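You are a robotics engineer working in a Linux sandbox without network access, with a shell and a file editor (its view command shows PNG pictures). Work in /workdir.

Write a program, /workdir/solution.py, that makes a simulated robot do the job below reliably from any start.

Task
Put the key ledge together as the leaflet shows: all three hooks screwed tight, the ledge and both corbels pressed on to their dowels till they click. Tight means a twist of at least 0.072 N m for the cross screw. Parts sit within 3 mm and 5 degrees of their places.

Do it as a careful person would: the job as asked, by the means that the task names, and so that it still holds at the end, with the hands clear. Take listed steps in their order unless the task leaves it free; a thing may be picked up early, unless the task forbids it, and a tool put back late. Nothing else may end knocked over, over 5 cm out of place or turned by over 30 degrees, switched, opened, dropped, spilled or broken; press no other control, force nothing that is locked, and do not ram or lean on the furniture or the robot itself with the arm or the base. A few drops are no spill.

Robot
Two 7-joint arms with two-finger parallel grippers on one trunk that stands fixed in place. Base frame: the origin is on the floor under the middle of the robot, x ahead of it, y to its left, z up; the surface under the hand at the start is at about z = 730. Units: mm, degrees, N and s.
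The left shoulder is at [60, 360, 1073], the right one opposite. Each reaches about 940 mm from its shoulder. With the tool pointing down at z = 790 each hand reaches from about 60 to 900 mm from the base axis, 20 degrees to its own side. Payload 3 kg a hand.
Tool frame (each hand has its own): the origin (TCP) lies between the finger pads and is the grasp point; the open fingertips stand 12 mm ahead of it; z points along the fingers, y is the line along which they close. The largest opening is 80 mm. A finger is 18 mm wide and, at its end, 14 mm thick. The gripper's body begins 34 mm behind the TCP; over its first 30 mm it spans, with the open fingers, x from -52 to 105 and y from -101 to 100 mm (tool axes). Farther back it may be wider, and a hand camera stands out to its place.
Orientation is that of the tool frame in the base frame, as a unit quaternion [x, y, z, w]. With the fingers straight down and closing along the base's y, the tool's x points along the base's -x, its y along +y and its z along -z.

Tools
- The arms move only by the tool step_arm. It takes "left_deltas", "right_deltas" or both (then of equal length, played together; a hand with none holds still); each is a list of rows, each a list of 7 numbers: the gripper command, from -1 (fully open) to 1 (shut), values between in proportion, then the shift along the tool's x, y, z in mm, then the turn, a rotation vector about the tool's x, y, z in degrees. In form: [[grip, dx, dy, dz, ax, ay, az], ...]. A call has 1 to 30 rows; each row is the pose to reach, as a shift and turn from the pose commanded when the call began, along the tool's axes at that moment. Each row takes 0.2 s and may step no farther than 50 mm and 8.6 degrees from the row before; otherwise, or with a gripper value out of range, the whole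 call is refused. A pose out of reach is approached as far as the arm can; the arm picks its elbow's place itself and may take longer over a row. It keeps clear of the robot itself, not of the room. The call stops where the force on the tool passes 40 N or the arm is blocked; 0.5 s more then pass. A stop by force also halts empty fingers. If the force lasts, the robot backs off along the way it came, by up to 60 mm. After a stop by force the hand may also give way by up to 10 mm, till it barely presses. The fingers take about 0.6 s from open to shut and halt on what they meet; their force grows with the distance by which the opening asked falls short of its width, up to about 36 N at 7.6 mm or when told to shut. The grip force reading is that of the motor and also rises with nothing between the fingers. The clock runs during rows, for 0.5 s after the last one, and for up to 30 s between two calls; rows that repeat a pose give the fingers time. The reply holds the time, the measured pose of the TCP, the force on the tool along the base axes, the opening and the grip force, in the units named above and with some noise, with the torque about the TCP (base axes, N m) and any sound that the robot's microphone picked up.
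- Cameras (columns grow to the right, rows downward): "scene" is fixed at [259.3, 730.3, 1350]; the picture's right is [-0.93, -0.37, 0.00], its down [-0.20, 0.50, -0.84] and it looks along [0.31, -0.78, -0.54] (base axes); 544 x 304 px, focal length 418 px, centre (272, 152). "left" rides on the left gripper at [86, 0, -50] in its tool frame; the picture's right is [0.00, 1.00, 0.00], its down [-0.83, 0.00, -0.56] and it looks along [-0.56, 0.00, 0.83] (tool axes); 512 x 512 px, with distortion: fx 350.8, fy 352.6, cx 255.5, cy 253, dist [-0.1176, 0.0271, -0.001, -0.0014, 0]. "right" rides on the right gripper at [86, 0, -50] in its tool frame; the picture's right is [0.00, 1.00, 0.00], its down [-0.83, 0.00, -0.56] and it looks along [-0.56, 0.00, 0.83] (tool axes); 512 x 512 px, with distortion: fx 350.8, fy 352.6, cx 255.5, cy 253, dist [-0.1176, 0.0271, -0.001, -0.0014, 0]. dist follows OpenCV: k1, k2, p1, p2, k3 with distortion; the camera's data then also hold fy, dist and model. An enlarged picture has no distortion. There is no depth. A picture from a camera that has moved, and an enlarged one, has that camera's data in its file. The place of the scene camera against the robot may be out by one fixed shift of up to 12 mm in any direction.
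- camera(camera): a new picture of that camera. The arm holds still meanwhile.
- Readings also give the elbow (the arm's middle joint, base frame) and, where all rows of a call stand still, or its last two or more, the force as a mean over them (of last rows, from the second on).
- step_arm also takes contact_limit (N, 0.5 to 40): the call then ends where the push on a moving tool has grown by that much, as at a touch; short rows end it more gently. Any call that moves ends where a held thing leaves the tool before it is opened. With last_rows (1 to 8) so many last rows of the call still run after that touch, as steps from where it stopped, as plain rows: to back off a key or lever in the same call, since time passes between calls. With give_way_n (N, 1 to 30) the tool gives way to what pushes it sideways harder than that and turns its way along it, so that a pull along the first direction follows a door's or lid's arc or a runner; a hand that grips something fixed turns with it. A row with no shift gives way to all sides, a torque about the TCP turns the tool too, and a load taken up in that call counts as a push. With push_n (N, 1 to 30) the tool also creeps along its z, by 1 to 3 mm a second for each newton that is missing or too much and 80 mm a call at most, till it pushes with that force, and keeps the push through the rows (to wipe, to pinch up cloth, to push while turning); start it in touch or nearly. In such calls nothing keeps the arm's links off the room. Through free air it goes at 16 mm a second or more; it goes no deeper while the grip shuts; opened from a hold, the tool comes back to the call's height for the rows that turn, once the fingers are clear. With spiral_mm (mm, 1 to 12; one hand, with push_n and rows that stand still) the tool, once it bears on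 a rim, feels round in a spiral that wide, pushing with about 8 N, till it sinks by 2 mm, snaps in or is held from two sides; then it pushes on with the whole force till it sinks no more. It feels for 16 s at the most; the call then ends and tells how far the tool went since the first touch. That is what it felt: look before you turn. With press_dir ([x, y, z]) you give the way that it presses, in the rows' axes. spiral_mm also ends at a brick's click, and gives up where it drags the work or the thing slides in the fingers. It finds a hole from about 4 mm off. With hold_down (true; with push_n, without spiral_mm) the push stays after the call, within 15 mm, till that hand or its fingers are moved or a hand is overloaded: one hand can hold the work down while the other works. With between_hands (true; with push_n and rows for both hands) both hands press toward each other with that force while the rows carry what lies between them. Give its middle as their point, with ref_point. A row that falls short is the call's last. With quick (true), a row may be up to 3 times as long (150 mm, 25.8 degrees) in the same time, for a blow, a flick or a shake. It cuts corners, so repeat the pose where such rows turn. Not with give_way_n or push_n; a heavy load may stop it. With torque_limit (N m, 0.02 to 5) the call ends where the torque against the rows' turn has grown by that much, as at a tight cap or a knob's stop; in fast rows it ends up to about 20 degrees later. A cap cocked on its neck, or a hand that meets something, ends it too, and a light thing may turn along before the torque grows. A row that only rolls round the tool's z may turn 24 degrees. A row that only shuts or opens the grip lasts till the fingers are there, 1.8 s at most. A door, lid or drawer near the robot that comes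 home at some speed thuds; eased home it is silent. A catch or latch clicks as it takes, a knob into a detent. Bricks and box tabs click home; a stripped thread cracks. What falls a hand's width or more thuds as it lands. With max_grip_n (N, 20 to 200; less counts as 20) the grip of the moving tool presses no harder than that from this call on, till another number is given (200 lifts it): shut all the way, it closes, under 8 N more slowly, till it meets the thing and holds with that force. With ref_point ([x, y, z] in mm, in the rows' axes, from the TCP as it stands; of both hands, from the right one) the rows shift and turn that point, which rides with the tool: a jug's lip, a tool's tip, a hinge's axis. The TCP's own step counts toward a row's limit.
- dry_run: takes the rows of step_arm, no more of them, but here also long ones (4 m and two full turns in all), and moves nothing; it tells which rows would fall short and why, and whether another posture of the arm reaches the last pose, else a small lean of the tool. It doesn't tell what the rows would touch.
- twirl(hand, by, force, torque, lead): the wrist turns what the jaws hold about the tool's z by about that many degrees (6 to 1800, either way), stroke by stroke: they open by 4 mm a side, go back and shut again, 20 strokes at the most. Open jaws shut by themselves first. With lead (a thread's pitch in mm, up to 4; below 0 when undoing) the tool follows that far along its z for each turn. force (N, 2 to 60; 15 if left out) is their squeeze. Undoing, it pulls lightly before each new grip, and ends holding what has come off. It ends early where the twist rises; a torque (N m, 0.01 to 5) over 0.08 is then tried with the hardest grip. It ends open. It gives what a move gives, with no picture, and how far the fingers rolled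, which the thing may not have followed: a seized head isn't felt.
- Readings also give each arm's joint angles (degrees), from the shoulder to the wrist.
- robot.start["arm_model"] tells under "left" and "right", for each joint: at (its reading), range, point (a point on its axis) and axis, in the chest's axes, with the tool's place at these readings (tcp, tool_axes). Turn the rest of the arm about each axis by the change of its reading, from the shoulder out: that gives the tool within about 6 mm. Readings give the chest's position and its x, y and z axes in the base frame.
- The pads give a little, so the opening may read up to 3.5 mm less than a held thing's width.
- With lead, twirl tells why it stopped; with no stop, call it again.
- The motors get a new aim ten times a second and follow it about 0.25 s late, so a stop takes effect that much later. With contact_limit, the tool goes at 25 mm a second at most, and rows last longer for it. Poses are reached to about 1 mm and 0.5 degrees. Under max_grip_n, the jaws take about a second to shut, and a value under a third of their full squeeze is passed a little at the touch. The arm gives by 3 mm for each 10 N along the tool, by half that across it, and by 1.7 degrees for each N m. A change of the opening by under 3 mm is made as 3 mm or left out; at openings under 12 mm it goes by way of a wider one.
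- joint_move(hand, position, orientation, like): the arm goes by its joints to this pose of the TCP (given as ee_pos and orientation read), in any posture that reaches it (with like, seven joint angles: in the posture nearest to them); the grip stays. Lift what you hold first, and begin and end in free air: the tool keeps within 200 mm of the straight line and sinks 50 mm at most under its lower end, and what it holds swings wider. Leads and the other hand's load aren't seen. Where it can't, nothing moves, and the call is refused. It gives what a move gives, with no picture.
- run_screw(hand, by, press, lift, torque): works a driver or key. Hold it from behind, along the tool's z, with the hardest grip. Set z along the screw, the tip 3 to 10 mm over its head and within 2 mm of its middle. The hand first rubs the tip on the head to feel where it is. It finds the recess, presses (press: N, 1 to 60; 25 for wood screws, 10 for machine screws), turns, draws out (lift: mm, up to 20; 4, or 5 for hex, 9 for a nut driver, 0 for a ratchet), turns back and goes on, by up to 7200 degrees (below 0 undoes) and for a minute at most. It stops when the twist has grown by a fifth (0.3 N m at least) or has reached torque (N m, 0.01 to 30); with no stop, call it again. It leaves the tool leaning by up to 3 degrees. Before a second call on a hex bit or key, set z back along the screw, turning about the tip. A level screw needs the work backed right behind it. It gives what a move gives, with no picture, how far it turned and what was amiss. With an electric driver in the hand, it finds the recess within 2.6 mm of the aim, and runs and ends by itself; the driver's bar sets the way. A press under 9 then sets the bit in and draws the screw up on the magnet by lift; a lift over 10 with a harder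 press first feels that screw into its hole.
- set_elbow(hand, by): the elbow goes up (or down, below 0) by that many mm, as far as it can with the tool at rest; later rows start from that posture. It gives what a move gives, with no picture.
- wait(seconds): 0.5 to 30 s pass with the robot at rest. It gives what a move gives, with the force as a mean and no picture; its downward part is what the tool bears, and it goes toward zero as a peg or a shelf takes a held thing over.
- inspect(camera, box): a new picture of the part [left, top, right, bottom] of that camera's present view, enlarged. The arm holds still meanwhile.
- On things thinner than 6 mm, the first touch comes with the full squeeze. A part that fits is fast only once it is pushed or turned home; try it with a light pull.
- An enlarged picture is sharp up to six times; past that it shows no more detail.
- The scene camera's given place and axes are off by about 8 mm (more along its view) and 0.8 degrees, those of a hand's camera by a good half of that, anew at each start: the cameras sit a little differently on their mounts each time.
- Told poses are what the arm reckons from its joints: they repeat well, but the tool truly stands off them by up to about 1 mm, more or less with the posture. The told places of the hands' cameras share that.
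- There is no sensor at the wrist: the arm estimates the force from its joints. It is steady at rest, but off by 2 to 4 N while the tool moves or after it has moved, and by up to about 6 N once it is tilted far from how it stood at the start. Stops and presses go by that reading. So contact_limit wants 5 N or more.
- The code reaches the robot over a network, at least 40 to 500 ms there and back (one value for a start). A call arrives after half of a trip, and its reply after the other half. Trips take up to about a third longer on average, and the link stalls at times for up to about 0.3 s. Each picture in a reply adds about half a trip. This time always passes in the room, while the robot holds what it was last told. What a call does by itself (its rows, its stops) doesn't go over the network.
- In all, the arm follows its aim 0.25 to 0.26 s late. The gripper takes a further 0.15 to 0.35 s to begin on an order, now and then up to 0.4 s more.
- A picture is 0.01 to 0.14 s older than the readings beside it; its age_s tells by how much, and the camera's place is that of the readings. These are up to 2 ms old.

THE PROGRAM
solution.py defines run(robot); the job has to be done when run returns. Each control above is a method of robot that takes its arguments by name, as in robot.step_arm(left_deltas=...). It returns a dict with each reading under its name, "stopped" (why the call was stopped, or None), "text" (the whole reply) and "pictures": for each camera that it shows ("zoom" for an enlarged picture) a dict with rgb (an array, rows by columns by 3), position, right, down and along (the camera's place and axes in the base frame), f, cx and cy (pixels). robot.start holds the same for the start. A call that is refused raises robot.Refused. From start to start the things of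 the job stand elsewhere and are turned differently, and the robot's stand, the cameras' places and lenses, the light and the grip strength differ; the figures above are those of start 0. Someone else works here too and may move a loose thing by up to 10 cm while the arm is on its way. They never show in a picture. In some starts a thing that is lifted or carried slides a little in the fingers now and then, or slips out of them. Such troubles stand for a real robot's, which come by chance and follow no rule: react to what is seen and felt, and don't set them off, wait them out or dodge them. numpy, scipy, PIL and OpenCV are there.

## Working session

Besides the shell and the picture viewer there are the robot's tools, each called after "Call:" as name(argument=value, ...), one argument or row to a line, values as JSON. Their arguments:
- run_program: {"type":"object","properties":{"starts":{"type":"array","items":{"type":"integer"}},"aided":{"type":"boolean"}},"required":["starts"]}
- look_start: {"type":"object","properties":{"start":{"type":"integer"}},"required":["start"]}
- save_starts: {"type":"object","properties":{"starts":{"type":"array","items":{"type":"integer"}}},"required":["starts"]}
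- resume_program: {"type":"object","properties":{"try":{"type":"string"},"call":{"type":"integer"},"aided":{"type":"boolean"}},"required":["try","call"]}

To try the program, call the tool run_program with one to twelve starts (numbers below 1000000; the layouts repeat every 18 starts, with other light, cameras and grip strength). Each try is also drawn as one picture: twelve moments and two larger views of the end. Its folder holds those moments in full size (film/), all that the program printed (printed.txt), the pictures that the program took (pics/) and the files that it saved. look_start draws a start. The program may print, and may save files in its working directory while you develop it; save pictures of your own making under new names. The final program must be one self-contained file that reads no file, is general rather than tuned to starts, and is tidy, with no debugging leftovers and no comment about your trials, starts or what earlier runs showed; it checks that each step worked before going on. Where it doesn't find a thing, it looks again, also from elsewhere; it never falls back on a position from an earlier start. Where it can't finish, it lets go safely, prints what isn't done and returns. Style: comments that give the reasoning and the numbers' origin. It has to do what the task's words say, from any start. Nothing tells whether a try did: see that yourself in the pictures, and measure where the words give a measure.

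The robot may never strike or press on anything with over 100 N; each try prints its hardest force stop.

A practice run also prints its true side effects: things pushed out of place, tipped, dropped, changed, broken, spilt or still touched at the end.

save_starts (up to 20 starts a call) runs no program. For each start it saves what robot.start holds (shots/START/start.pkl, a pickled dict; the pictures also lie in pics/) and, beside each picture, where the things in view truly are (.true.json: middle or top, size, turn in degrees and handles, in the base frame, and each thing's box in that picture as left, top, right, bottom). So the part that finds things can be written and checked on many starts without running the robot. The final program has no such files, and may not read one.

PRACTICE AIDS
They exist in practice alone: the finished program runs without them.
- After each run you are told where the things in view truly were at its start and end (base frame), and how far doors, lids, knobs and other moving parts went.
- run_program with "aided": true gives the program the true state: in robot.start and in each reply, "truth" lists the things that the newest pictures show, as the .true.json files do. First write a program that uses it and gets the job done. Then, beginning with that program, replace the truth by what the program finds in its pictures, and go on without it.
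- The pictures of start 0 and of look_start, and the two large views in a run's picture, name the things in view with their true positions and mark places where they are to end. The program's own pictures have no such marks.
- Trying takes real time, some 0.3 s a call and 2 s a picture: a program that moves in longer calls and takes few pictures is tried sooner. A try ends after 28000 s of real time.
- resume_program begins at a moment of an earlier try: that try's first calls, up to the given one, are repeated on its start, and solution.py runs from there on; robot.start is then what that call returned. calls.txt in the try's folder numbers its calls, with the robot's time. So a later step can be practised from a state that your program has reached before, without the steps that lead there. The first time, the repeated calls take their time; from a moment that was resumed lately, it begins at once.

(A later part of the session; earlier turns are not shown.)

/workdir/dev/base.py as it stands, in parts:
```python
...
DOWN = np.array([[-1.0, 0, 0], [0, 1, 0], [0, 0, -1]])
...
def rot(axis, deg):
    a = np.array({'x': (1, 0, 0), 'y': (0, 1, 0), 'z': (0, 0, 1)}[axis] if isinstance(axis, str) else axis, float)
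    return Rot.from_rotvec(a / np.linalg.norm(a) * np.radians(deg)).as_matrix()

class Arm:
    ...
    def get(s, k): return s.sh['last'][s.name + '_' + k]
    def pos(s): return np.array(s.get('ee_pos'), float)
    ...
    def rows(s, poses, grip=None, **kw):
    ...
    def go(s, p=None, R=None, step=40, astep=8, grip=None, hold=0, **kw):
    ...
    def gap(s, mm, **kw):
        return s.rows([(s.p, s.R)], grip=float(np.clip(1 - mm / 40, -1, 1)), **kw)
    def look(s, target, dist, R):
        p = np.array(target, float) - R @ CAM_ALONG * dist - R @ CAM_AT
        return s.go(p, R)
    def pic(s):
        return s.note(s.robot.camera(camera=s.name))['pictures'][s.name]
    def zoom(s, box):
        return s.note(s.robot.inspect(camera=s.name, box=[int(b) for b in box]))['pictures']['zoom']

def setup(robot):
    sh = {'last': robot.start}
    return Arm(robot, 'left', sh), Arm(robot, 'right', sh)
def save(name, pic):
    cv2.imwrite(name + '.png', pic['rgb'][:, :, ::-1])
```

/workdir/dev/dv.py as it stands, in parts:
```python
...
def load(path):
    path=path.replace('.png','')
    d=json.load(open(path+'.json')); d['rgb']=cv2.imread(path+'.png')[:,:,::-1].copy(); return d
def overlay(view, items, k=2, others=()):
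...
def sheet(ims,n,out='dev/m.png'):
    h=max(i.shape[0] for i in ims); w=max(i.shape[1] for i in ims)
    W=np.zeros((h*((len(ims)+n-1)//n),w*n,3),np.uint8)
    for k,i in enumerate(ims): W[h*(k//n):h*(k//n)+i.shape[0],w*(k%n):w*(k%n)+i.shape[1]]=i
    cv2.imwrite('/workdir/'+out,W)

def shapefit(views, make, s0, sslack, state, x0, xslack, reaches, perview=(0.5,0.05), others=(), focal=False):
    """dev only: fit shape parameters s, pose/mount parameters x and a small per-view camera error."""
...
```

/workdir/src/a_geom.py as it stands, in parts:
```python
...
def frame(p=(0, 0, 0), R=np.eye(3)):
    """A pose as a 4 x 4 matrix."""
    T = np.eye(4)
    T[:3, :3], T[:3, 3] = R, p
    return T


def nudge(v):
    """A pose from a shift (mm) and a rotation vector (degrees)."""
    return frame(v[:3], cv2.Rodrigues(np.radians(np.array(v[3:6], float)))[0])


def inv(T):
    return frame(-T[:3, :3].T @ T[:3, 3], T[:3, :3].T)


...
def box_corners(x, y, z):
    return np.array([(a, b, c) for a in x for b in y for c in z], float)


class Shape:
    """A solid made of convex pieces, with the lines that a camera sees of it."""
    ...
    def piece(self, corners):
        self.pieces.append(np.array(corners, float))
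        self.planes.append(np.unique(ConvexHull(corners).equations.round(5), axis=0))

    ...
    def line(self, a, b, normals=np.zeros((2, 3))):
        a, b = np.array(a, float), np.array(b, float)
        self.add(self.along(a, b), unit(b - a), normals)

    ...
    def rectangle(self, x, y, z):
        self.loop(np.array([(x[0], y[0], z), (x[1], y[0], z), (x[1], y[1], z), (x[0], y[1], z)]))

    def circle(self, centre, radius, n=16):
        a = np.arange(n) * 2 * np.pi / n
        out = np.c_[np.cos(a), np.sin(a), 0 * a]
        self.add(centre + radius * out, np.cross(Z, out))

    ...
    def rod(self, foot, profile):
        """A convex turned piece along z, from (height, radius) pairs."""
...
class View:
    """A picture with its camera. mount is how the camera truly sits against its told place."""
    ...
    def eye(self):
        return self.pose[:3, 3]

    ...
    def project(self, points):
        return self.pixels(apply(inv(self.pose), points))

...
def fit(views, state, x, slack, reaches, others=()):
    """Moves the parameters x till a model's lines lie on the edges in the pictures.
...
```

View /workdir/dev/m3.png

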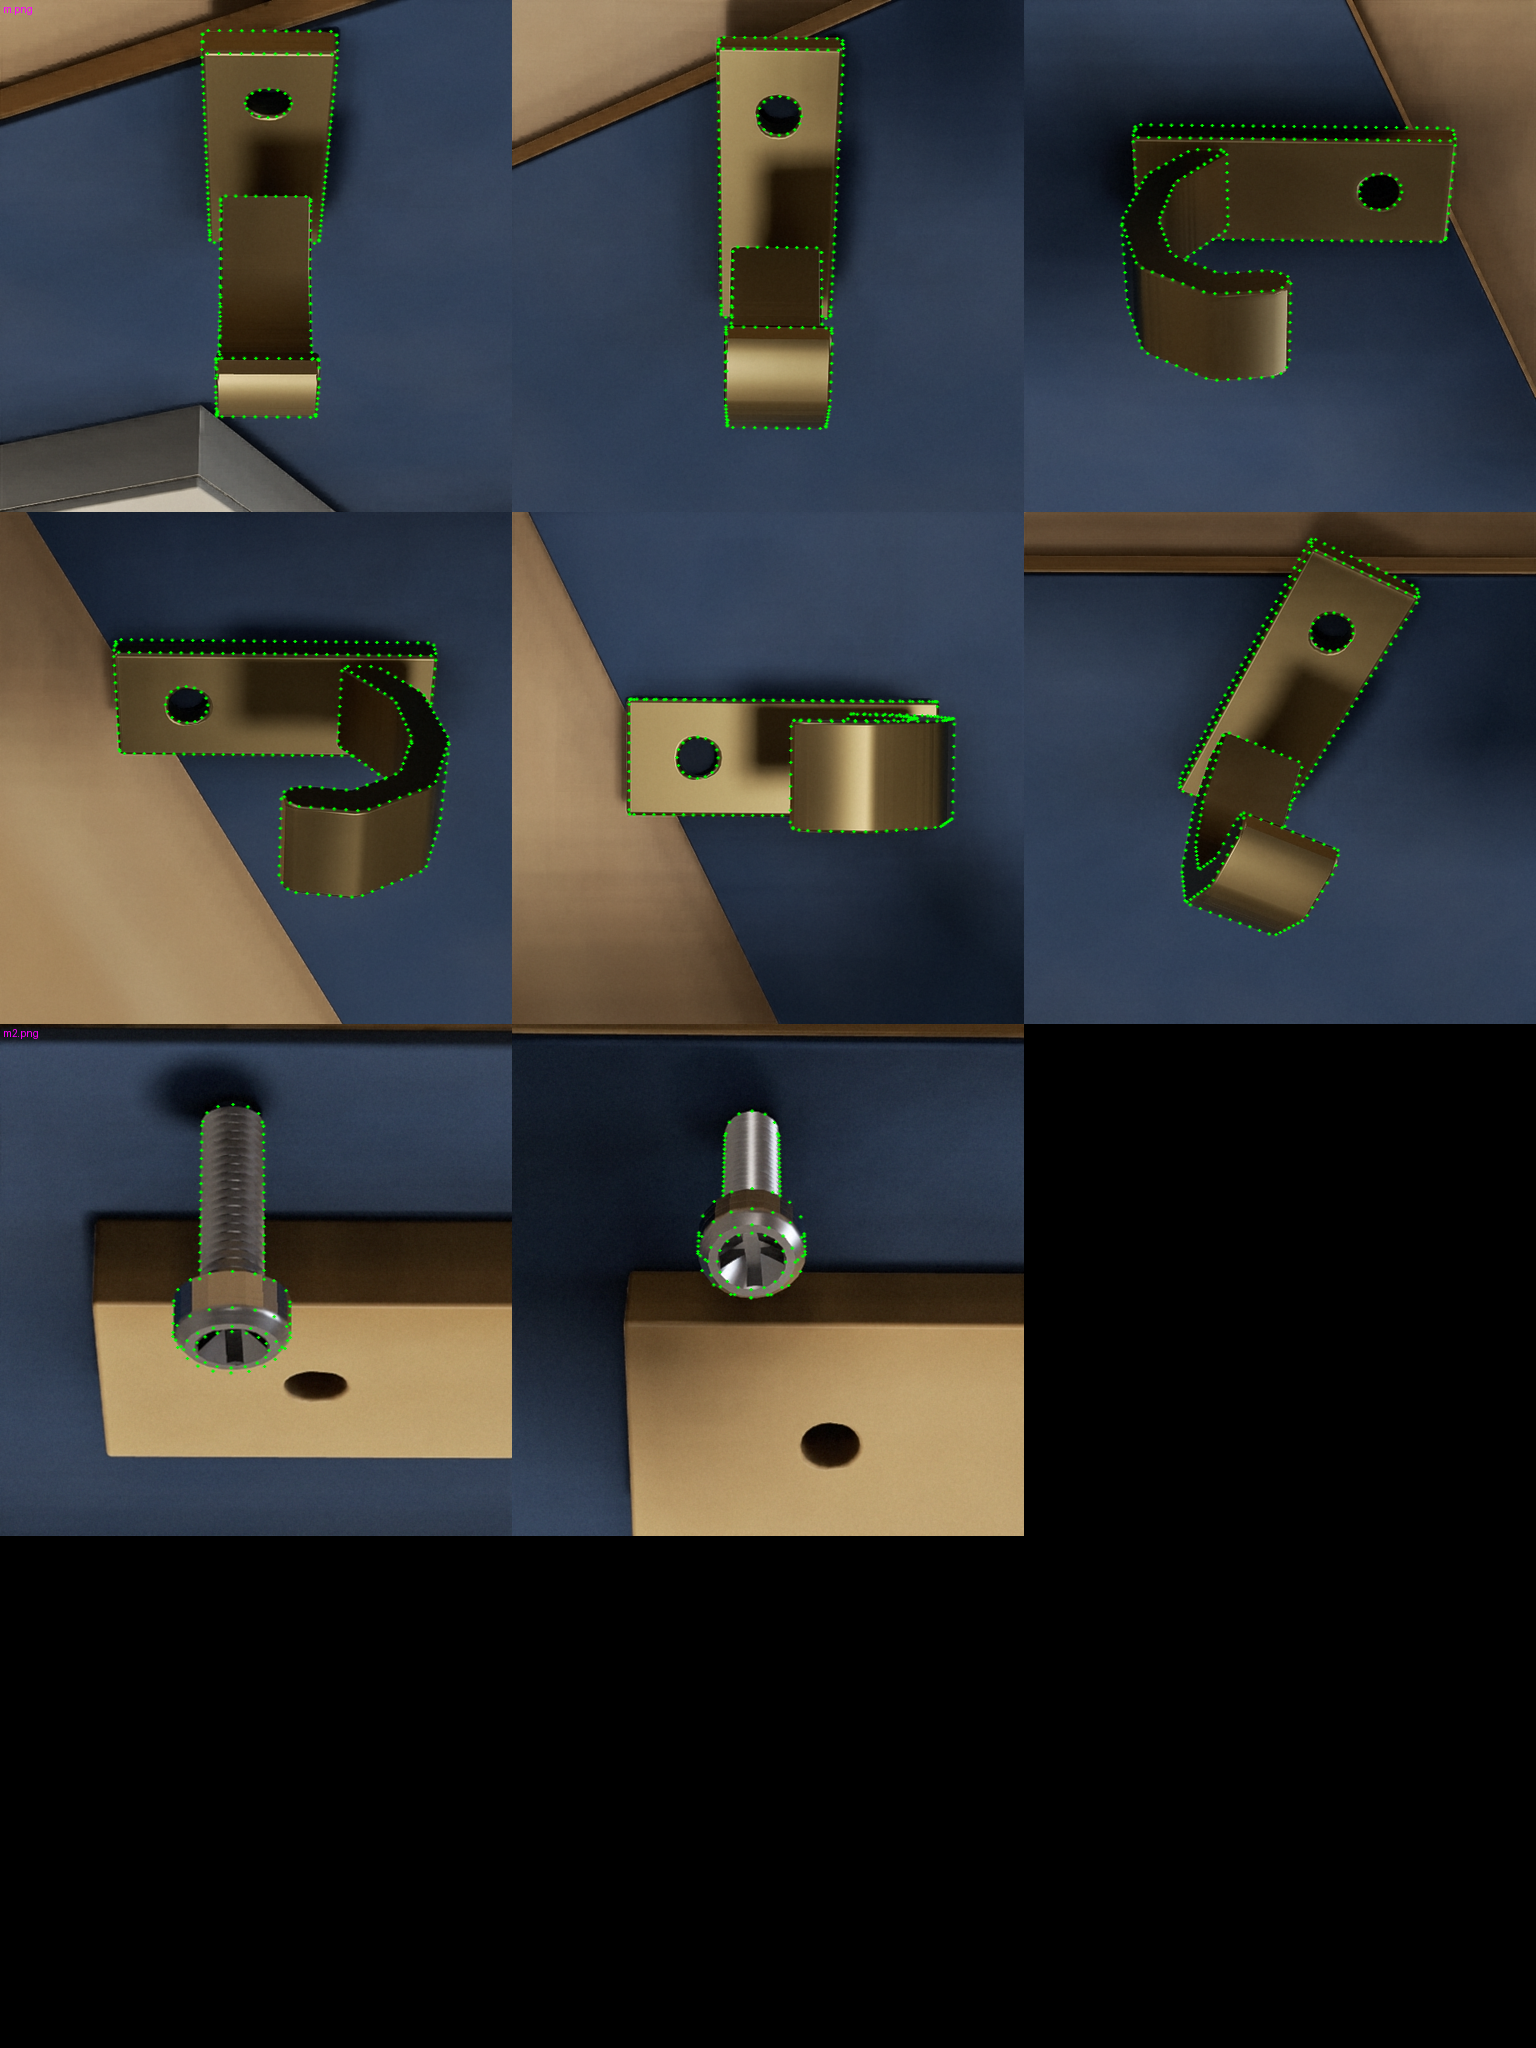

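```bash
cd /workdir; cat > dev/t3.py <<'E'
def run(robot):
    L, R = setup(robot)
    T=robot.start['truth']; b=np.array([t for t in T if t['name']=='back board'][0]['centre']); b[2]=756
    log={}
    def zs(A, half): return A.zoom((256-half,253-half,256+half,253+half))
    def settle(A): A.rows([(A.p,A.R)]*2)
    R.go([450,-400,1050])
    for A,sg in ((L,1),(R,-1)):
        for yaw,tilt,d in [(0,25,300),(0,0,170),(-45*sg,0,300),(-90*sg,0,170),(-135*sg,0,200),(-90*sg,20,300),(45*sg,0,170),(80*sg,0,250),(0,25,170)]:
            Rm = rot('z',yaw)@rot('y',tilt)@DOWN
            r=A.look(b+[-10,sg*110,0], d, Rm); p0=A.pos(); settle(A); p1=A.pos(); A.pic(); zs(A,128)
            print(yaw,tilt,A.get('joint angles'), p0-A.p, p1-A.p, A.pos()-A.p)
        A.go(b+[-45,sg*50,60],DOWN)
        for g in (80,50,20,0):
            A.gap(g); settle(A); A.pic()
            print('gap',A.get('finger_gap'))
            if g==80: A.zoom((0,330,170,500)); A.zoom((342,330,512,500))
            if g==20: A.zoom((128,256,384,512))
        r=A.gap(80)
        A.go([450,400*sg,1050],DOWN)
    r=L.go([900,-100,1000]); print(r['text'])
    r=L.rows([(L.p,L.R)]); print(r['text'])
E
cat dev/base.py dev/t3.py > solution.py
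```

```text
(no output)
```

Call:
run_program(
  starts=[0,4],
  aided=true,
)

```text
start 0: the program ran to its end; ended at 104 s after 111 calls; force stops 0; side effects: none; picture: runs/005_start0/film.png
truly, at the start (base frame, mm): key hook middle [478.0, 96.0, 757.0], turned -98.0 degrees; key hook middle [504.0, 221.0, 758.0], turned 64.0 degrees; key hook middle [499.0, 48.0, 758.0], turned 105.0 degrees; cross screw middle [594.0, 254.0, 749.0], turned -179.0 degrees; ledge middle [765.0, -33.0, 772.0], turned -90.0 degrees; cross screw middle [554.0, -62.0, 749.0], turned 174.0 degrees; corbel middle [701.0, 232.0, 765.0], turned -90.0 degrees; corbel middle [743.0, 293.0, 765.0], turned -65.0 degrees; cross screw middle [494.0, -161.0, 749.0], turned -174.0 degrees; cross screwdriver middle [640.0, -323.0, 753.0], turned 0.0 degrees; back board middle [645.0, -33.0, 753.0], turned -90.0 degrees; blue work board middle [640.0, -33.0, 741.0], turned -90.0 degrees; leaflet middle [927.0, -114.0, 863.0], turned -92.0 degrees
truly, at the end (base frame, mm): key hook middle [478.0, 96.0, 757.0], turned -98.0 degrees; key hook middle [504.0, 221.0, 758.0], turned 64.0 degrees; key hook middle [499.0, 48.0, 758.0], turned 105.0 degrees; cross screw middle [594.0, 254.0, 749.0], turned -179.0 degrees; ledge middle [765.0, -33.0, 772.0], turned -90.0 degrees; cross screw middle [554.0, -62.0, 749.0], turned 174.0 degrees; corbel middle [701.0, 232.0, 765.0], turned -90.0 degrees; corbel middle [743.0, 293.0, 765.0], turned -65.0 degrees; cross screw middle [494.0, -161.0, 749.0], turned -174.0 degrees; leaflet middle [927.0, -114.0, 863.0], turned -92.0 degrees; back board middle [645.0, -33.0, 753.0], turned -90.0 degrees; blue work board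 middle [640.0, -33.0, 741.0], turned -90.0 degrees; cross screwdriver middle [640.0, -323.0, 753.0], turned 0.0 degrees
 0.42      ] [ 0.18894952 -0.38894952  0.02      ] [ 0.18894952 -0.38894952  0.02      ]
90 20 [12.2, 22.0, 14.1, 103.7, -25.6, 66.2, -51.5] [-0.4         0.21061455  0.12430729] [-0.3         0.41061455 -0.07569271] [-0.3         0.41061455 -0.07569271]
-45 0 [23.1, 28.9, -1.6, 114.0, 1.2, 37.1, 65.7] [-0.20228457 -0.49771543 -0.158     ] [-0.00228457 -0.59771543  0.042     ] [-0.00228457 -0.59771543  0.042     ]
-80 0 [32.5, 24.4, -7.4, 109.9, 4.1, 45.9, 102.7] [-0.85353913 -0.27354176  0.25      ] [-0.75353913 -0.57354176 -0.15      ] [-0.75353913 -0.57354176 -0.15      ]
0 25 [12.0, 47.2, 7.6, 79.7, 2.0, 77.1, 17.4] [0.07082099 0.6        0.33290847] [-0.12917901  0.4        -0.16709153] [-0.12917901  0.4        -0.16709153]
gap 80.0
gap 50.0
gap 20.0
gap 0.0
time: 102.7
left_ee_pos: [780.4, 31.7, 1012.1]
left_orientation: [-0.001, 1.0, 0.001, -0.001]
left_force: [-1.0, -0.5, -0.5]
left_torque: [0.23, -0.06, -0.01]
left_finger_gap: 79.6
left_finger_force: 0.0
left_joint angles: [22.1, 62.6, 7.9, 28.8, -7.0, 88.9, 26.0]
left_elbow: [349.9, 230.1, 1146.1]
left hand out of reach, approached as far as the arm can: row 13 (row 13: the arm is stretched; short by 19.0 mm and 0.0 degrees)
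right_ee_pos: [450.2, -400.1, 1049.5]
right_orientation: [0.001, 1.0, 0.0, -0.001]
right_force: [0.4, 0.1, 0.7]
right_torque: [-0.21, 0.06, -0.06]
right_finger_gap: 79.9
right_finger_force: 0.0
right_joint angles: [1.6, -26.1, -7.2, 148.3, -3.7, 57.8, -2.8]
right_elbow: [-4.9, -372.0, 1393.0]
left joints allow a turn about the tool's z of: [240.0, -90.0]
chest position: [0.1, -0.1, 1073.1]
chest axes: [[1.0, -0.0001, 0.0], [0.0001, 1.0, 0.0], [0.0, 0.0, 1.0]]
time: 103.5
left_ee_pos: [780.5, 31.9, 1012.4]
left_orientation: [-0.001, 1.0, 0.001, -0.001]
left_force: [-1.0, -0.6, -0.6]
left_mean force: [-0.98, -0.56, -0.61]
left_torque: [0.22, -0.07, -0.02]
left_finger_gap: 79.6
left_finger_force: 0.1
left_joint angles: [22.1, 62.6, 7.9, 28.9, -7.0, 88.9, 26.0]
left_elbow: [349.9, 230.1, 1146.1]
right_ee_pos: [450.2, -400.1, 1049.4]
right_orientation: [0.001, 1.0, 0.0, -0.001]
right_force: [0.5, 0.1, 0.7]
right_mean force: [0.47, 0.08, 0.7]
right_torque: [-0.21, 0.07, -0.05]
right_finger_gap: 79.9
right_finger_force: 0.1
right_joint angles: [1.6, -26.1, -7.2, 148.3, -3.7, 57.8, -2.8]
right_elbow: [-4.9, -372.0, 1393.0]
left joints allow a turn about the tool's z of: [240.0, -90.0]
chest position: [0.1, -0.1, 1073.1]
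chest axes: [[1.0, 0.0, 0.0], [0.0, 1.0, 0.0], [0.0, 0.0, 1.0]]

start 4: the program ran to its end; ended at 109 s after 111 calls; force stops 0; side effects: none; picture: runs/005_start4/film.png
truly, at the start (base frame, mm): key hook middle [558.0, 346.0, 758.0], turned 32.0 degrees; key hook middle [525.0, 142.0, 758.0], turned -93.0 degrees; key hook middle [539.0, 21.0, 758.0], turned -107.0 degrees; cross screw middle [497.0, -45.0, 749.0], turned -51.0 degrees; ledge middle [765.0, 17.0, 772.0], turned -90.0 degrees; cross screw middle [525.0, -58.0, 749.0], turned -90.0 degrees; corbel middle [651.0, 336.0, 765.0], turned 68.0 degrees; corbel middle [496.0, 237.0, 765.0], turned -67.0 degrees; cross screw middle [492.0, -148.0, 749.0], turned -127.0 degrees; cross screwdriver middle [640.0, -273.0, 753.0], turned 0.0 degrees; back board middle [645.0, 17.0, 753.0], turned -90.0 degrees; blue work board middle [640.0, 17.0, 741.0], turned -90.0 degrees
truly, at the end (base frame, mm): key hook middle [525.0, 142.0, 758.0], turned -93.0 degrees; key hook middle [539.0, 21.0, 758.0], turned -107.0 degrees; ledge middle [765.0, 17.0, 772.0], turned -90.0 degrees; corbel middle [496.0, 237.0, 765.0], turned -67.0 degrees; cross screw middle [492.0, -148.0, 749.0], turned -127.0 degrees; leaflet middle [922.0, -20.0, 863.0], turned -91.0 degrees; back board middle [645.0, 17.0, 753.0], turned -90.0 degrees; blue work board middle [640.0, 17.0, 741.0], turned -90.0 degrees; cross screwdriver middle [640.0, -273.0, 753.0], turned 0.0 degrees
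 ] [ 0.18894952  0.21105048 -0.38      ] [ 0.18894952  0.21105048 -0.38      ]
90 20 [20.7, 25.7, 9.4, 97.3, -22.9, 69.3, -50.1] [0.4        0.21061455 0.22430729] [0.2        0.31061455 0.22430729] [0.2        0.31061455 0.22430729]
-45 0 [31.3, 31.9, -5.9, 109.0, 5.1, 39.4, 67.4] [ 0.29771543  0.50228457 -0.458     ] [ 0.29771543  0.30228457 -0.258     ] [ 0.29771543  0.30228457 -0.258     ]
-80 0 [40.6, 28.4, -12.2, 103.8, 7.8, 48.6, 104.7] [ 0.04646087 -0.27354176 -0.75      ] [-0.15353913  0.12645824 -0.35      ] [-0.15353913  0.12645824 -0.35      ]
0 25 [18.1, 50.5, 4.6, 73.5, 5.5, 79.4, 19.5] [-0.32917901  0.1         0.33290847] [-0.12917901  0.2         0.23290847] [-0.12917901  0.2         0.23290847]
gap 80.0
gap 49.9
gap 20.0
gap 0.0
time: 107.7
left_ee_pos: [780.8, 31.6, 1012.6]
left_orientation: [-0.001, 1.0, -0.001, 0.001]
left_force: [-0.7, 1.4, -1.2]
left_torque: [-0.28, -0.01, -0.25]
left_finger_gap: 79.6
left_finger_force: 0.1
left_joint angles: [22.6, 61.8, 6.1, 30.2, -5.3, 88.0, 25.7]
left_elbow: [350.0, 230.1, 1150.0]
left hand out of reach, approached as far as the arm can: row 13 (row 13: the arm is stretched; short by 19.0 mm and 0.0 degrees)
right_ee_pos: [449.8, -399.7, 1050.1]
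right_orientation: [0.001, 1.0, 0.0, -0.002]
right_force: [-0.5, 0.0, -0.9]
right_torque: [-0.19, -0.19, -0.23]
right_finger_gap: 80.0
right_finger_force: 0.1
right_joint angles: [9.3, -26.7, -14.5, 148.2, -7.6, 58.2, 0.4]
right_elbow: [-6.8, -392.0, 1391.1]
left joints allow a turn about the tool's z of: [240.0, -90.0]
chest position: [-0.1, -0.1, 1073.2]
chest axes: [[1.0, -0.0001, 0.0001], [0.0001, 1.0, 0.0], [-0.0001, 0.0, 1.0]]
time: 108.6
left_ee_pos: [780.8, 31.8, 1012.8]
left_orientation: [-0.001, 1.0, -0.001, 0.001]
left_force: [-0.6, 1.5, -1.4]
left_mean force: [-0.66, 1.47, -1.31]
left_torque: [-0.28, 0.01, -0.24]
left_finger_gap: 79.6
left_finger_force: 0.1
left_joint angles: [22.6, 61.7, 6.1, 30.3, -5.3, 88.0, 25.7]
left_elbow: [350.0, 230.1, 1150.0]
right_ee_pos: [449.8, -399.7, 1050.0]
right_orientation: [0.001, 1.0, 0.0, -0.002]
right_force: [-0.4, -0.1, -0.9]
right_mean force: [-0.4, -0.08, -0.88]
right_torque: [-0.19, -0.18, -0.24]
right_finger_gap: 80.0
right_finger_force: 0.1
right_joint angles: [9.3, -26.7, -14.5, 148.2, -7.6, 58.2, 0.4]
right_elbow: [-6.0, -392.1, 1391.0]
left joints allow a turn about the tool's z of: [240.0, -90.0]
chest position: [-0.0, -0.1, 1073.2]
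chest axes: [[1.0, 0.0, 0.0], [0.0, 1.0, 0.0], [0.0, 0.0, 1.0]]
```

```bash
cd /workdir; ls runs; ls runs/005*/pics/*.png | xargs -n1 basename | tr '\n' ' '; cat runs/005*/printed.txt
```

```text
002_start1
003_start0
004_start0
005_start0
005_start4
000_left.png 000_right.png 000_scene.png 005_left.png 006_zoom.png 009_left.png 010_zoom.png 014_left.png 015_zoom.png 018_left.png 019_zoom.png 023_left.png 024_zoom.png 027_left.png 028_zoom.png 032_left.png 033_zoom.png 036_left.png 037_zoom.png 041_left.png 042_zoom.png 046_left.png 047_zoom.png 048_zoom.png 052_left.png 055_left.png 056_zoom.png 060_left.png 066_right.png 068_zoom.png 071_right.png 072_zoom.png 076_right.png 077_zoom.png 080_right.png 081_zoom.png 085_right.png 086_zoom.png 089_right.png 090_zoom.png 094_right.png 095_zoom.png 098_right.png 099_zoom.png 103_right.png 104_zoom.png 108_right.png 109_zoom.png 110_zoom.png 114_right.png 117_right.png 118_zoom.png 122_right.png 000_left.png 000_right.png 000_scene.png 005_left.png 006_zoom.png 009_left.png 010_zoom.png 014_left.png 015_zoom.png 018_left.png 019_zoom.png 023_left.png 024_zoom.png 027_left.png 028_zoom.png 033_left.png 034_zoom.png 037_left.png 038_zoom.png 042_left.png 043_zoom.png 047_left.png 049_zoom.png 050_zoom.png 053_left.png 057_left.png 058_zoom.png 061_left.png 068_right.png 069_zoom.png 072_right.png 073_zoom.png 077_right.png 078_zoom.png 081_right.png 082_zoom.png 086_right.png 087_zoom.png 090_right.png 091_zoom.png 096_right.png 097_zoom.png 100_right.png 101_zoom.png 105_right.png 106_zoom.png 110_right.png 112_zoom.png 113_zoom.png 116_right.png 120_right.png 121_zoom.png 124_right.png 0 25 [13.2, 39.4, 13.6, 74.6, 2.0, 89.4, 25.3] [ 0.28087443  0.         -0.20588377] [ 0.18087443  0.2        -0.10588377] [ 0.18087443  0.2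        -0.10588377]
0 0 [17.6, 32.2, 9.4, 108.6, -7.8, 39.6, 31.4] [0.372 0.1   1.742] [0.172 0.2   0.142] [0.172 0.2   0.142]
-45 0 [5.2, 11.6, 18.7, 122.8, -5.3, 46.4, -17.5] [-0.37783269  0.47783269  0.08      ] [-0.37783269  0.07783269 -0.02      ] [-0.37783269  0.07783269 -0.02      ]
-90 0 [5.5, 34.6, 21.2, 107.2, -18.1, 41.7, -53.1] [-0.5   -0.072 -0.158] [-0.5    0.028  0.242] [-0.5    0.028  0.242]
-135 0 [-2.9, 36.0, 29.8, 103.5, -23.8, 47.0, -96.2] [-0.21105048 -0.31105048 -0.08      ] [-0.11105048 -0.21105048  0.12      ] [-0.11105048 -0.21105048  0.12      ]
-90 20 [13.8, 28.1, 19.5, 94.8, -27.2, 71.9, -46.4] [-0.5        -0.41061455  0.22430729] [-0.4        -0.51061455  0.22430729] [-0.4        -0.51061455  0.22430729]
45 0 [25.4, 32.6, 1.7, 107.4, -1.4, 40.0, 72.8] [-0.20228457  0.29771543 -0.358     ] [-0.10228457  0.29771543 -0.258     ] [-0.10228457  0.29771543 -0.258     ]
80 0 [34.4, 29.1, -4.0, 102.0, 2.8, 48.9, 109.0] [-0.25353913  0.17354176  0.05      ] [-0.25353913  0.17354176 -0.15      ] [-0.25353913  0.17354176 -0.15      ]
0 25 [14.6, 52.3, 11.6, 71.4, 0.6, 79.8, 23.5] [-0.62917901 -0.5        -0.16709153] [-0.62917901 -0.1        -0.36709153] [-0.62917901 -0.1        -0.36709153]
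gap 80.0
gap 50.0
gap 20.0
gap 0.0
0 25 [12.4, 33.8, 7.3, 82.8, 3.9, 87.2, 18.4] [ 0.18087443 -0.7         0.19411623] [-0.31912557  0.4        -0.20588377] [-0.31912557  0.4        -0.20588377]
0 0 [16.6, 28.3, 4.5, 115.2, -3.5, 36.6, 23.4] [ 0.172  0.3   -0.758] [-0.028  0.2    0.342] [-0.028  0.2    0.342]
45 0 [5.4, 7.7, 11.7, 127.7, -2.0, 44.8, -26.6] [ 0.52216731 -0.17783269  0.08      ] [0.12216731 0.02216731 0.08      ] [0.12216731 0.02216731 0.08      ]
90 0 [4.6, 30.1, 15.5, 113.5, -12.5, 38.0, -62.0] [-0.4   -0.328 -0.258] [ 0.2   -0.328 -0.058] [ 0.2   -0.328 -0.058]
135 0 [-4.6, 30.9, 24.4, 109.8, -17.8, 43.2, -105.1] [ 0.28894952 -0.28894952  0.42      ] [ 0.18894952 -0.38894952  0.02      ] [ 0.18894952 -0.38894952  0.02      ]
90 20 [12.2, 22.0, 14.1, 103.7, -25.6, 66.2, -51.5] [-0.4         0.21061455  0.12430729] [-0.3         0.41061455 -0.07569271] [-0.3         0.41061455 -0.07569271]
-45 0 [23.1, 28.9, -1.6, 114.0, 1.2, 37.1, 65.7] [-0.20228457 -0.49771543 -0.158     ] [-0.00228457 -0.59771543  0.042     ] [-0.00228457 -0.59771543  0.042     ]
-80 0 [32.5, 24.4, -7.4, 109.9, 4.1, 45.9, 102.7] [-0.85353913 -0.27354176  0.25      ] [-0.75353913 -0.57354176 -0.15      ] [-0.75353913 -0.57354176 -0.15      ]
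0 25 [12.0, 47.2, 7.6, 79.7, 2.0, 77.1, 17.4] [0.07082099 0.6        0.33290847] [-0.12917901  0.4        -0.16709153] [-0.12917901  0.4        -0.16709153]
gap 80.0
gap 50.0
gap 20.0
gap 0.0
time: 102.7
left_ee_pos: [780.4, 31.7, 1012.1]
left_orientation: [-0.001, 1.0, 0.001, -0.001]
left_force: [-1.0, -0.5, -0.5]
left_torque: [0.23, -0.06, -0.01]
left_finger_gap: 79.6
left_finger_force: 0.0
left_joint angles: [22.1, 62.6, 7.9, 28.8, -7.0, 88.9, 26.0]
left_elbow: [349.9, 230.1, 1146.1]
left hand out of reach, approached as far as the arm can: row 13 (row 13: the arm is stretched; short by 19.0 mm and 0.0 degrees)
right_ee_pos: [450.2, -400.1, 1049.5]
right_orientation: [0.001, 1.0, 0.0, -0.001]
right_force: [0.4, 0.1, 0.7]
right_torque: [-0.21, 0.06, -0.06]
right_finger_gap: 79.9
right_finger_force: 0.0
right_joint angles: [1.6, -26.1, -7.2, 148.3, -3.7, 57.8, -2.8]
right_elbow: [-4.9, -372.0, 1393.0]
left joints allow a turn about the tool's z of: [240.0, -90.0]
chest position: [0.1, -0.1, 1073.1]
chest axes: [[1.0, -0.0001, 0.0], [0.0001, 1.0, 0.0], [0.0, 0.0, 1.0]]
time: 103.5
left_ee_pos: [780.5, 31.9, 1012.4]
left_orientation: [-0.001, 1.0, 0.001, -0.001]
left_force: [-1.0, -0.6, -0.6]
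left_mean force: [-0.98, -0.56, -0.61]
left_torque: [0.22, -0.07, -0.02]
left_finger_gap: 79.6
left_finger_force: 0.1
left_joint angles: [22.1, 62.6, 7.9, 28.9, -7.0, 88.9, 26.0]
left_elbow: [349.9, 230.1, 1146.1]
right_ee_pos: [450.2, -400.1, 1049.4]
right_orientation: [0.001, 1.0, 0.0, -0.001]
right_force: [0.5, 0.1, 0.7]
right_mean force: [0.47, 0.08, 0.7]
right_torque: [-0.21, 0.07, -0.05]
right_finger_gap: 79.9
right_finger_force: 0.1
right_joint angles: [1.6, -26.1, -7.2, 148.3, -3.7, 57.8, -2.8]
right_elbow: [-4.9, -372.0, 1393.0]
left joints allow a turn about the tool's z of: [240.0, -90.0]
chest position: [0.1, -0.1, 1073.1]
chest axes: [[1.0, 0.0, 0.0], [0.0, 1.0, 0.0], [0.0, 0.0, 1.0]]
0 25 [12.0, 35.1, 9.5, 81.0, 3.5, 87.8, 20.0] [-4.19125567e-01 -2.84217094e-14  8.94116225e-01] [-0.51912557  0.3         0.09411623] [-0.51912557  0.3         0.09411623]
0 0 [16.3, 29.1, 6.2, 113.8, -4.8, 37.3, 25.7] [-0.028  0.     0.342] [-0.228  0.2    0.042] [-0.228  0.2    0.042]
-45 0 [4.9, 8.6, 13.9, 126.5, -2.7, 45.3, -24.3] [ 0.12216731  0.27783269 -0.42      ] [ 0.22216731  0.07783269 -0.52      ] [ 0.22216731  0.07783269 -0.52      ]
-90 0 [4.4, 31.0, 17.3, 112.2, -14.2, 38.7, -59.6] [0.2   0.128 0.842] [-0.1    0.028  0.142] [-0.1    0.028  0.142]
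-135 0 [-4.4, 32.1, 26.0, 108.3, -19.8, 44.2, -102.4] [-0.11105048  0.18894952  0.02      ] [ 0.08894952 -0.01105048  0.02      ] [ 0.08894952 -0.01105048  0.02      ]
-90 20 [12.1, 23.4, 15.8, 101.7, -26.2, 67.5, -50.1] [-0.4        -0.11061455  0.22430729] [-0.2        -0.11061455 -0.07569271] [-0.2        -0.11061455 -0.07569271]
45 0 [23.2, 29.7, -0.3, 112.5, 0.5, 37.9, 67.6] [-0.50228457 -0.00228457 -0.058     ] [-0.30228457 -0.10228457  0.142     ] [-0.30228457 -0.10228457  0.142     ]
80 0 [32.6, 25.5, -6.1, 107.9, 3.5, 46.8, 104.6] [-0.45353913 -0.52645824  0.05      ] [-0.35353913 -0.22645824  0.25      ] [-0.35353913 -0.22645824  0.25      ]
0 25 [12.3, 48.3, 9.0, 77.8, 1.5, 77.8, 19.0] [-0.12917901 -0.1         0.53290847] [-0.12917901  0.          0.23290847] [-0.12917901  0.          0.23290847]
gap 80.0
gap 49.9
gap 20.0
gap 0.0
0 25 [18.8, 37.3, 4.2, 76.9, 6.6, 89.0, 21.1] [-0.41912557  0.2         1.29411623] [-0.51912557  0.          0.19411623] [-0.51912557  0.          0.19411623]
0 0 [24.1, 30.9, 1.2, 110.3, -0.8, 38.9, 25.9] [0.172 0.6   0.542] [-0.028  0.1    0.042] [-0.028  0.1    0.042]
45 0 [13.8, 10.2, 8.3, 124.1, -1.7, 45.9, -21.9] [-0.37783269  0.02216731 -0.12      ] [-0.27783269  0.12216731 -0.32      ] [-0.27783269  0.12216731 -0.32      ]
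90 0 [13.3, 32.1, 11.4, 109.3, -9.8, 39.4, -59.5] [-0.1   -0.428 -0.458] [-0.3   -0.228 -0.358] [-0.3   -0.228 -0.358]
135 0 [4.0, 32.8, 20.3, 105.5, -15.7, 44.6, -102.6] [ 0.38894952  0.41105048 -0.08      ] [ 0.18894952  0.21105048 -0.38      ] [ 0.18894952  0.21105048 -0.38      ]
90 20 [20.7, 25.7, 9.4, 97.3, -22.9, 69.3, -50.1] [0.4        0.21061455 0.22430729] [0.2        0.31061455 0.22430729] [0.2        0.31061455 0.22430729]
-45 0 [31.3, 31.9, -5.9, 109.0, 5.1, 39.4, 67.4] [ 0.29771543  0.50228457 -0.458     ] [ 0.29771543  0.30228457 -0.258     ] [ 0.29771543  0.30228457 -0.258     ]
-80 0 [40.6, 28.4, -12.2, 103.8, 7.8, 48.6, 104.7] [ 0.04646087 -0.27354176 -0.75      ] [-0.15353913  0.12645824 -0.35      ] [-0.15353913  0.12645824 -0.35      ]
0 25 [18.1, 50.5, 4.6, 73.5, 5.5, 79.4, 19.5] [-0.32917901  0.1         0.33290847] [-0.12917901  0.2         0.23290847] [-0.12917901  0.2         0.23290847]
gap 80.0
gap 49.9
gap 20.0
gap 0.0
time: 107.7
left_ee_pos: [780.8, 31.6, 1012.6]
left_orientation: [-0.001, 1.0, -0.001, 0.001]
left_force: [-0.7, 1.4, -1.2]
left_torque: [-0.28, -0.01, -0.25]
left_finger_gap: 79.6
left_finger_force: 0.1
left_joint angles: [22.6, 61.8, 6.1, 30.2, -5.3, 88.0, 25.7]
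left_elbow: [350.0, 230.1, 1150.0]
left hand out of reach, approached as far as the arm can: row 13 (row 13: the arm is stretched; short by 19.0 mm and 0.0 degrees)
right_ee_pos: [449.8, -399.7, 1050.1]
right_orientation: [0.001, 1.0, 0.0, -0.002]
right_force: [-0.5, 0.0, -0.9]
right_torque: [-0.19, -0.19, -0.23]
right_finger_gap: 80.0
right_finger_force: 0.1
right_joint angles: [9.3, -26.7, -14.5, 148.2, -7.6, 58.2, 0.4]
right_elbow: [-6.8, -392.0, 1391.1]
left joints allow a turn about the tool's z of: [240.0, -90.0]
chest position: [-0.1, -0.1, 1073.2]
chest axes: [[1.0, -0.0001, 0.0001], [0.0001, 1.0, 0.0], [-0.0001, 0.0, 1.0]]
time: 108.6
left_ee_pos: [780.8, 31.8, 1012.8]
left_orientation: [-0.001, 1.0, -0.001, 0.001]
left_force: [-0.6, 1.5, -1.4]
left_mean force: [-0.66, 1.47, -1.31]
left_torque: [-0.28, 0.01, -0.24]
left_finger_gap: 79.6
left_finger_force: 0.1
left_joint angles: [22.6, 61.7, 6.1, 30.3, -5.3, 88.0, 25.7]
left_elbow: [350.0, 230.1, 1150.0]
right_ee_pos: [449.8, -399.7, 1050.0]
right_orientation: [0.001, 1.0, 0.0, -0.002]
right_force: [-0.4, -0.1, -0.9]
right_mean force: [-0.4, -0.08, -0.88]
right_torque: [-0.19, -0.18, -0.24]
right_finger_gap: 80.0
right_finger_force: 0.1
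right_joint angles: [9.3, -26.7, -14.5, 148.2, -7.6, 58.2, 0.4]
right_elbow: [-6.0, -392.1, 1391.0]
left joints allow a turn about the tool's z of: [240.0, -90.0]
chest position: [-0.0, -0.1, 1073.2]
chest axes: [[1.0, 0.0, 0.0], [0.0, 1.0, 0.0], [0.0, 0.0, 1.0]]
```

```bash
cd /workdir; cat > dev/a7.py <<'E'
from dv import *
from a_geom import *
for s in (0,1,2,4,9):
    d=pickle.load(open(f'shots/{s}/start.pkl','rb'))
    for h in ('left','right'):
        T=frame(d[h+'_ee_pos'],Rotation.from_quat(d[h+'_orientation']).as_matrix())
        p=d['pictures'][h]; v=View(p,np.eye(4)); M=inv(T)@v.told
        print(s,h,M[:3,3],M[:3,2].round(3)*100,M[:3,0]*100,p['f'],p['fy'],p['cx'],p['cy'],p['dist'])
names='top px0 px1 pw ix pitch floor r r2'.split()
def board(q):
    top,px0,px1,pw,ix,pitch,floor,r,r2=q
    s=Shape(3.1)
    s.piece(box_corners((-60,60),(-200,200),(0,top-floor-0.5)))
    s.rectangle((-60,60),(-200,200),top)
    for y in (-pitch,0,pitch):
        s.rectangle((px0,px1),(y-pw,y+pw),top)
        s.circle((ix,y,top-floor),r); s.circle((ix,y,top-floor),r2)
    for sg in (1,-1):
        for x,y in ((-4,172),(28,172),(52,120)):
            s.rod(np.array([x,sg*y,top]),[(0,4),(10.5,4),(12.5,2.5)])
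    return s
q0=[18,-48.6,0.6,9.6,-10,95,2.5,4.5,2.8]
for run,c in (('005_start0',(645,-33)),('005_start4',(645,17))):
  fs=sorted(glob.glob(f'runs/{run}/pics/*.png'))[3:]
  k=[i for i,f in enumerate(fs) if 'right' in f][0]
  for hand,files in (('L',fs[:k]),('R',fs[k:])):
    files=files[:19]
    views=[View(load(f),np.eye(4)) for f in files]
    B=board(q0)
    st0=lambda x,v:(B,frame((c[0]+x[0],c[1]+x[1],738+x[2]),rot(Z,x[3])),v.told@nudge(x[4:]))
    x,sh=fit(views,st0,np.zeros(10),[5,5,5,1,5,5,8,1,1,1],[8,8,6,4,3,2,1])
    st=lambda x,v:st0(x,v)[1:]
    q,x,pv,sd=shapefit(views,board,q0,[.01]+[.5]*8,st,x,[5,5,5,1,5,5,8,1,1,1],[1,.7,.7,.5,.5])
    print(run,hand,q);print(x)
    print(' plain-zoom',(pv[0:18:2]-pv[1:18:2]).mean(0),(pv[0:18:2]-pv[1:18:2]).std(0),'perview sd',pv.std(0))
    np.save(f'dev/mount{run}{hand}.npy',x[4:])
E
time python3 dev/a7.py
```

```text
0 left [ 86.3   0.  -50.5] [-56.2   0.   82.7] [  0.01 100.    -0.05] 350.8 352.6 255.5 253.0 [-0.12  0.03 -0.   -0.    0.  ]
0 right [ 85.3   -0.08 -50.43] [-56.2   0.1  82.7] [  0.17 100.     0.  ] 350.8 352.6 255.5 253.0 [-0.12  0.03 -0.   -0.    0.  ]
1 left [ 86.4   -0.33 -50.2 ] [-56.2   0.1  82.7] [  0.07 100.    -0.07] 350.8 352.6 255.5 253.0 [-0.12  0.03 -0.   -0.    0.  ]
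1 right [ 85.4   -0.7  -50.57] [-56.1   0.2  82.8] [  0.17 100.    -0.12] 350.8 352.6 255.5 253.0 [-0.12  0.03 -0.   -0.    0.  ]
2 left [ 86.3   0.  -50.7] [-56.3  -0.1  82.7] [ -0.22 100.    -0.07] 350.8 352.6 255.5 253.0 [-0.12  0.03 -0.   -0.    0.  ]
2 right [ 85.4   0.4 -50.6] [-56.2   0.   82.7] [ -0.16 100.    -0.13] 350.8 352.6 255.5 253.0 [-0.12  0.03 -0.   -0.    0.  ]
4 left [ 86.    -0.2  -50.57] [-56.2   0.   82.7] [ -0.03 100.    -0.07] 350.8 352.6 255.5 253.0 [-0.12  0.03 -0.   -0.    0.  ]
4 right [ 85.9   0.9 -50.7] [-56.2   0.   82.7] [  0.01 100.    -0.  ] 350.8 352.6 255.5 253.0 [-0.12  0.03 -0.   -0.    0.  ]
9 left [ 85.6   0.4 -50.3] [-56.3   0.1  82.7] [  0.11 100.    -0.01] 350.8 352.6 255.5 253.0 [-0.12  0.03 -0.   -0.    0.  ]
9 right [ 87.2   0.2 -50.2] [-56.3   0.   82.6] [  0.16 100.     0.06] 350.8 352.6 255.5 253.0 [-0.12  0.03 -0.   -0.    0.  ]
share 0.93 median px 0.1 focal% 0.0
005_start0 L [ 18.   -48.64   0.68   9.7  -11.    94.98   2.43   4.59   2.84]
[-0.79 -0.69  0.56 -0.1  -2.32  1.   11.46  0.15  0.04 -0.16]
 plain-zoom [ 0.08  0.08  0.26 -0.    0.01  0.  ] [0.06 0.09 0.3  0.01 0.01 0.01] perview sd [0.11 0.15 0.28 0.01 0.01 0.02]
share 0.92 median px 0.14 focal% 0.0
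005_start0 R [ 18.   -48.61   0.71   9.67 -10.96  94.82   2.61   4.52   2.78]
[ 0.48 -0.83  2.72  0.24 -0.77  5.44  5.24  0.02  0.68 -0.62]
 plain-zoom [ 0.11  0.08  0.28 -0.01  0.01 -0.  ] [0.1  0.1  0.32 0.02 0.01 0.01] perview sd [0.36 0.24 0.35 0.04 0.03 0.05]
share 0.92 median px 0.13 focal% 0.0
005_start4 L [ 18.   -48.64   0.73   9.73 -10.99  94.96   2.53   4.5    2.77]
[  0.44  -0.79   1.56  -0.2    1.29   2.4  -10.17   0.04  -0.05   0.56]
 plain-zoom [ 0.1   0.08  0.29 -0.    0.01 -0.  ] [0.08 0.08 0.28 0.01 0.01 0.01] perview sd [0.21 0.12 0.3  0.02 0.02 0.03]
share 0.92 median px 0.09 focal% 0.0
005_start4 R [ 18.   -48.67   0.77   9.75 -10.99  94.95   2.49   4.58   2.84]
[ 0.04  0.86  1.   -0.05  0.11  2.37 -2.47 -0.02  0.22 -0.1 ]
 plain-zoom [ 0.13  0.1   0.37 -0.01  0.   -0.  ] [0.05 0.06 0.21 0.01 0.01 0.02] perview sd [0.14 0.16 0.27 0.01 0.01 0.02]
real	0m13.615s
user	0m23.104s
sys	0m0.294s
```

```bash
cd /workdir; cat > dev/a8.py <<'E'
from dv import *
from a_geom import *
from scipy.optimize import least_squares
P='runs/004_start0/pics/'
m=nudge(np.load('dev/mount005_start0L.npy'))
d=pickle.load(open('shots/0/start.pkl','rb'))
T=frame(d['left_ee_pos'],Rotation.from_quat(d['left_orientation']).as_matrix())
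NOM=inv(T)@View(d['pictures']['left'],np.eye(4)).told
a=View(load(P+'038_zoom'),m); b=View(load(P+'039_zoom'),m); c=View(load(P+'047_zoom'),m)
for v in (a,b,c): v.told=NOM
pts={'front top outer':((113,303),(444,305),(182,835-512),(378,836-512)),'front top V':((239,300),(323,301)),'back top outer':((204,406),(347,405),(203,928-512),(349,929-512)),'back top inner':((299,403),(254,402)),'tip pad outer':((216,128),(339,132),(192,678-512),(360,679-512)),'white tip':((160,130),(385,131),(144,679-512),(406,679-512)),'white top':((50,303),(496,305),(122,837-512),(437,838-512)),'finger root':((128,303),(432,305),(196,838-512),(364,838-512))}
for k,o in pts.items():
    def res(p):
        r=[a.project([p[0],-40-p[1],p[2]])-o[0],b.project([p[0],40+p[1],p[2]])-o[1]]
        if len(o)>2: r+=[c.project([p[0],-p[1],p[2]])-o[2],c.project([p[0],p[1],p[2]])-o[3]]
        return np.ravel(r)
    s=least_squares(res,[9,8,0]); print(k,s.x,s.fun)
E
python3 dev/a8.py
```

```text
front top outer [10.75  7.99 -7.01] [ 0.61  1.09  0.6  -1.68 -0.45  0.62 -0.42 -0.01]
front top V [12.51 -2.09 -7.67] [-0.    1.08  0.   -1.1 ]
back top outer [-6.08  6.8  -6.94] [ 0.38  0.83  0.37 -1.03 -0.19  0.48 -0.17 -0.27]
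back top inner [-6.65 -0.84 -6.49] [-0.    1.06  0.   -1.08]
tip pad outer [10.09  8.18  8.42] [-2.22  1.7  -1.94 -0.52 -0.51 -0.34 -0.86 -0.99]
white tip [ 9.87 12.84  8.52] [ 2.51  0.13  2.25  1.12  0.07 -0.95  0.4  -0.4 ]
white top [ 9.62 13.07 -6.51] [ 5.3   2.    4.85 -0.58 -0.69 -0.57 -0.09 -0.98]
finger root [10.92  6.82 -7.18] [-0.71  2.37 -0.6  -0.47 -0.27 -1.21 -0.39 -0.9 ]
```

```bash
cd /workdir; cat > dev/a9.py <<'E'
from dv import *
from a_geom import *
def finger(q):
    xa,xb,zt,u1,u2,xt,ztip,u3=q
    s=Shape(0.97)
    s.line((xa,2.5,zt),(xa,u2-0.5,zt))
    s.line((xa,u1,zt+1),(xt,u3,ztip-2))
    s.line((xa-1,u2,zt),(xb+1,u2,zt))
    s.line((xb,1.5,zt),(xb,u2-1,zt))
    s.line((xt,2.5,ztip),(xt,11,ztip))
    return s
MIR=np.diag([1,-1,1,1.])
ims=[]
for run,s in (('005_start0',0),('005_start4',4)):
  d=pickle.load(open(f'shots/{s}/start.pkl','rb'))
  fs=sorted(glob.glob(f'runs/{run}/pics/*.png'))[3:]
  k=[i for i,f in enumerate(fs) if 'right' in f][0]
  for hand,h,files in (('L','left',fs[:k]),('R','right',fs[k:])):
    T=frame(d[h+'_ee_pos'],Rotation.from_quat(d[h+'_orientation']).as_matrix())
    NOM=inv(T)@View(d['pictures'][h],np.eye(4)).told
    m=nudge(np.load(f'dev/mount{run}{hand}.npy'))
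    views=[]
    for f,g in zip(files[18:],(80,80,80,50,20,20,0)):
        for sg in (1,-1):
            v=View(load(f),m); v.told=NOM; v.g=g; v.sg=sg; views.append(v)
    st=lambda x,v:(frame((0,v.sg*v.g/2,0))@(MIR if v.sg<0 else np.eye(4)),v.told@m@nudge([x[0],0,0,0,x[1],x[2]]))
    q,x,pv,sd=shapefit(views,finger,[10.7,-6.2,-7,8,6.8,10,8.4,8.1],[3]*8,st,[0,0,0],[2,.01,.3],[2.5,2,1.5,1,.7,.5,.5,.3,.3],perview=(0.02,0.01))
    print(run,hand,q,x,NOM[:3,3],(NOM@m)[:3,3])
    if hand=='L':
        for i in (0,2,10): 
            v=views[i]; ims.append(overlay(v,[(finger(q),views[i].fitpose),(finger(q),views[i+1].fitpose)],1))
sheet(ims,3)
E
python3 dev/a9.py
```

```text
share 0.9 median px 0.18 focal% -0.0
005_start0 L [ 9.53 -7.8  -6.13  9.08  8.06  8.51  9.77  9.6 ] [-0.08 -0.   -0.13] [ 86.3   0.  -50.5] [ 79.04  -2.31 -41.58]
share 0.89 median px 0.29 focal% -0.0
005_start0 R [ 8.34 -9.08 -6.89  9.08  8.05  7.46  8.81  9.52] [ 0.29 -0.01  0.37] [ 85.3   -0.08 -50.43] [ 77.86  -0.84 -49.15]
share 0.87 median px 0.2 focal% -0.0
005_start4 L [ 8.88 -8.49 -6.3   9.15  8.01  8.16  9.28  9.5 ] [ 0.    0.   -0.15] [ 86.    -0.2  -50.57] [ 89.72   1.09 -60.34]
share 0.89 median px 0.14 focal% -0.0
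005_start4 R [ 9.01 -8.41 -6.59  9.16  8.08  8.21  9.12  9.55] [-1.1 -0.  -0. ] [ 85.9   0.9 -50.7] [ 85.33   1.01 -54.08]
```

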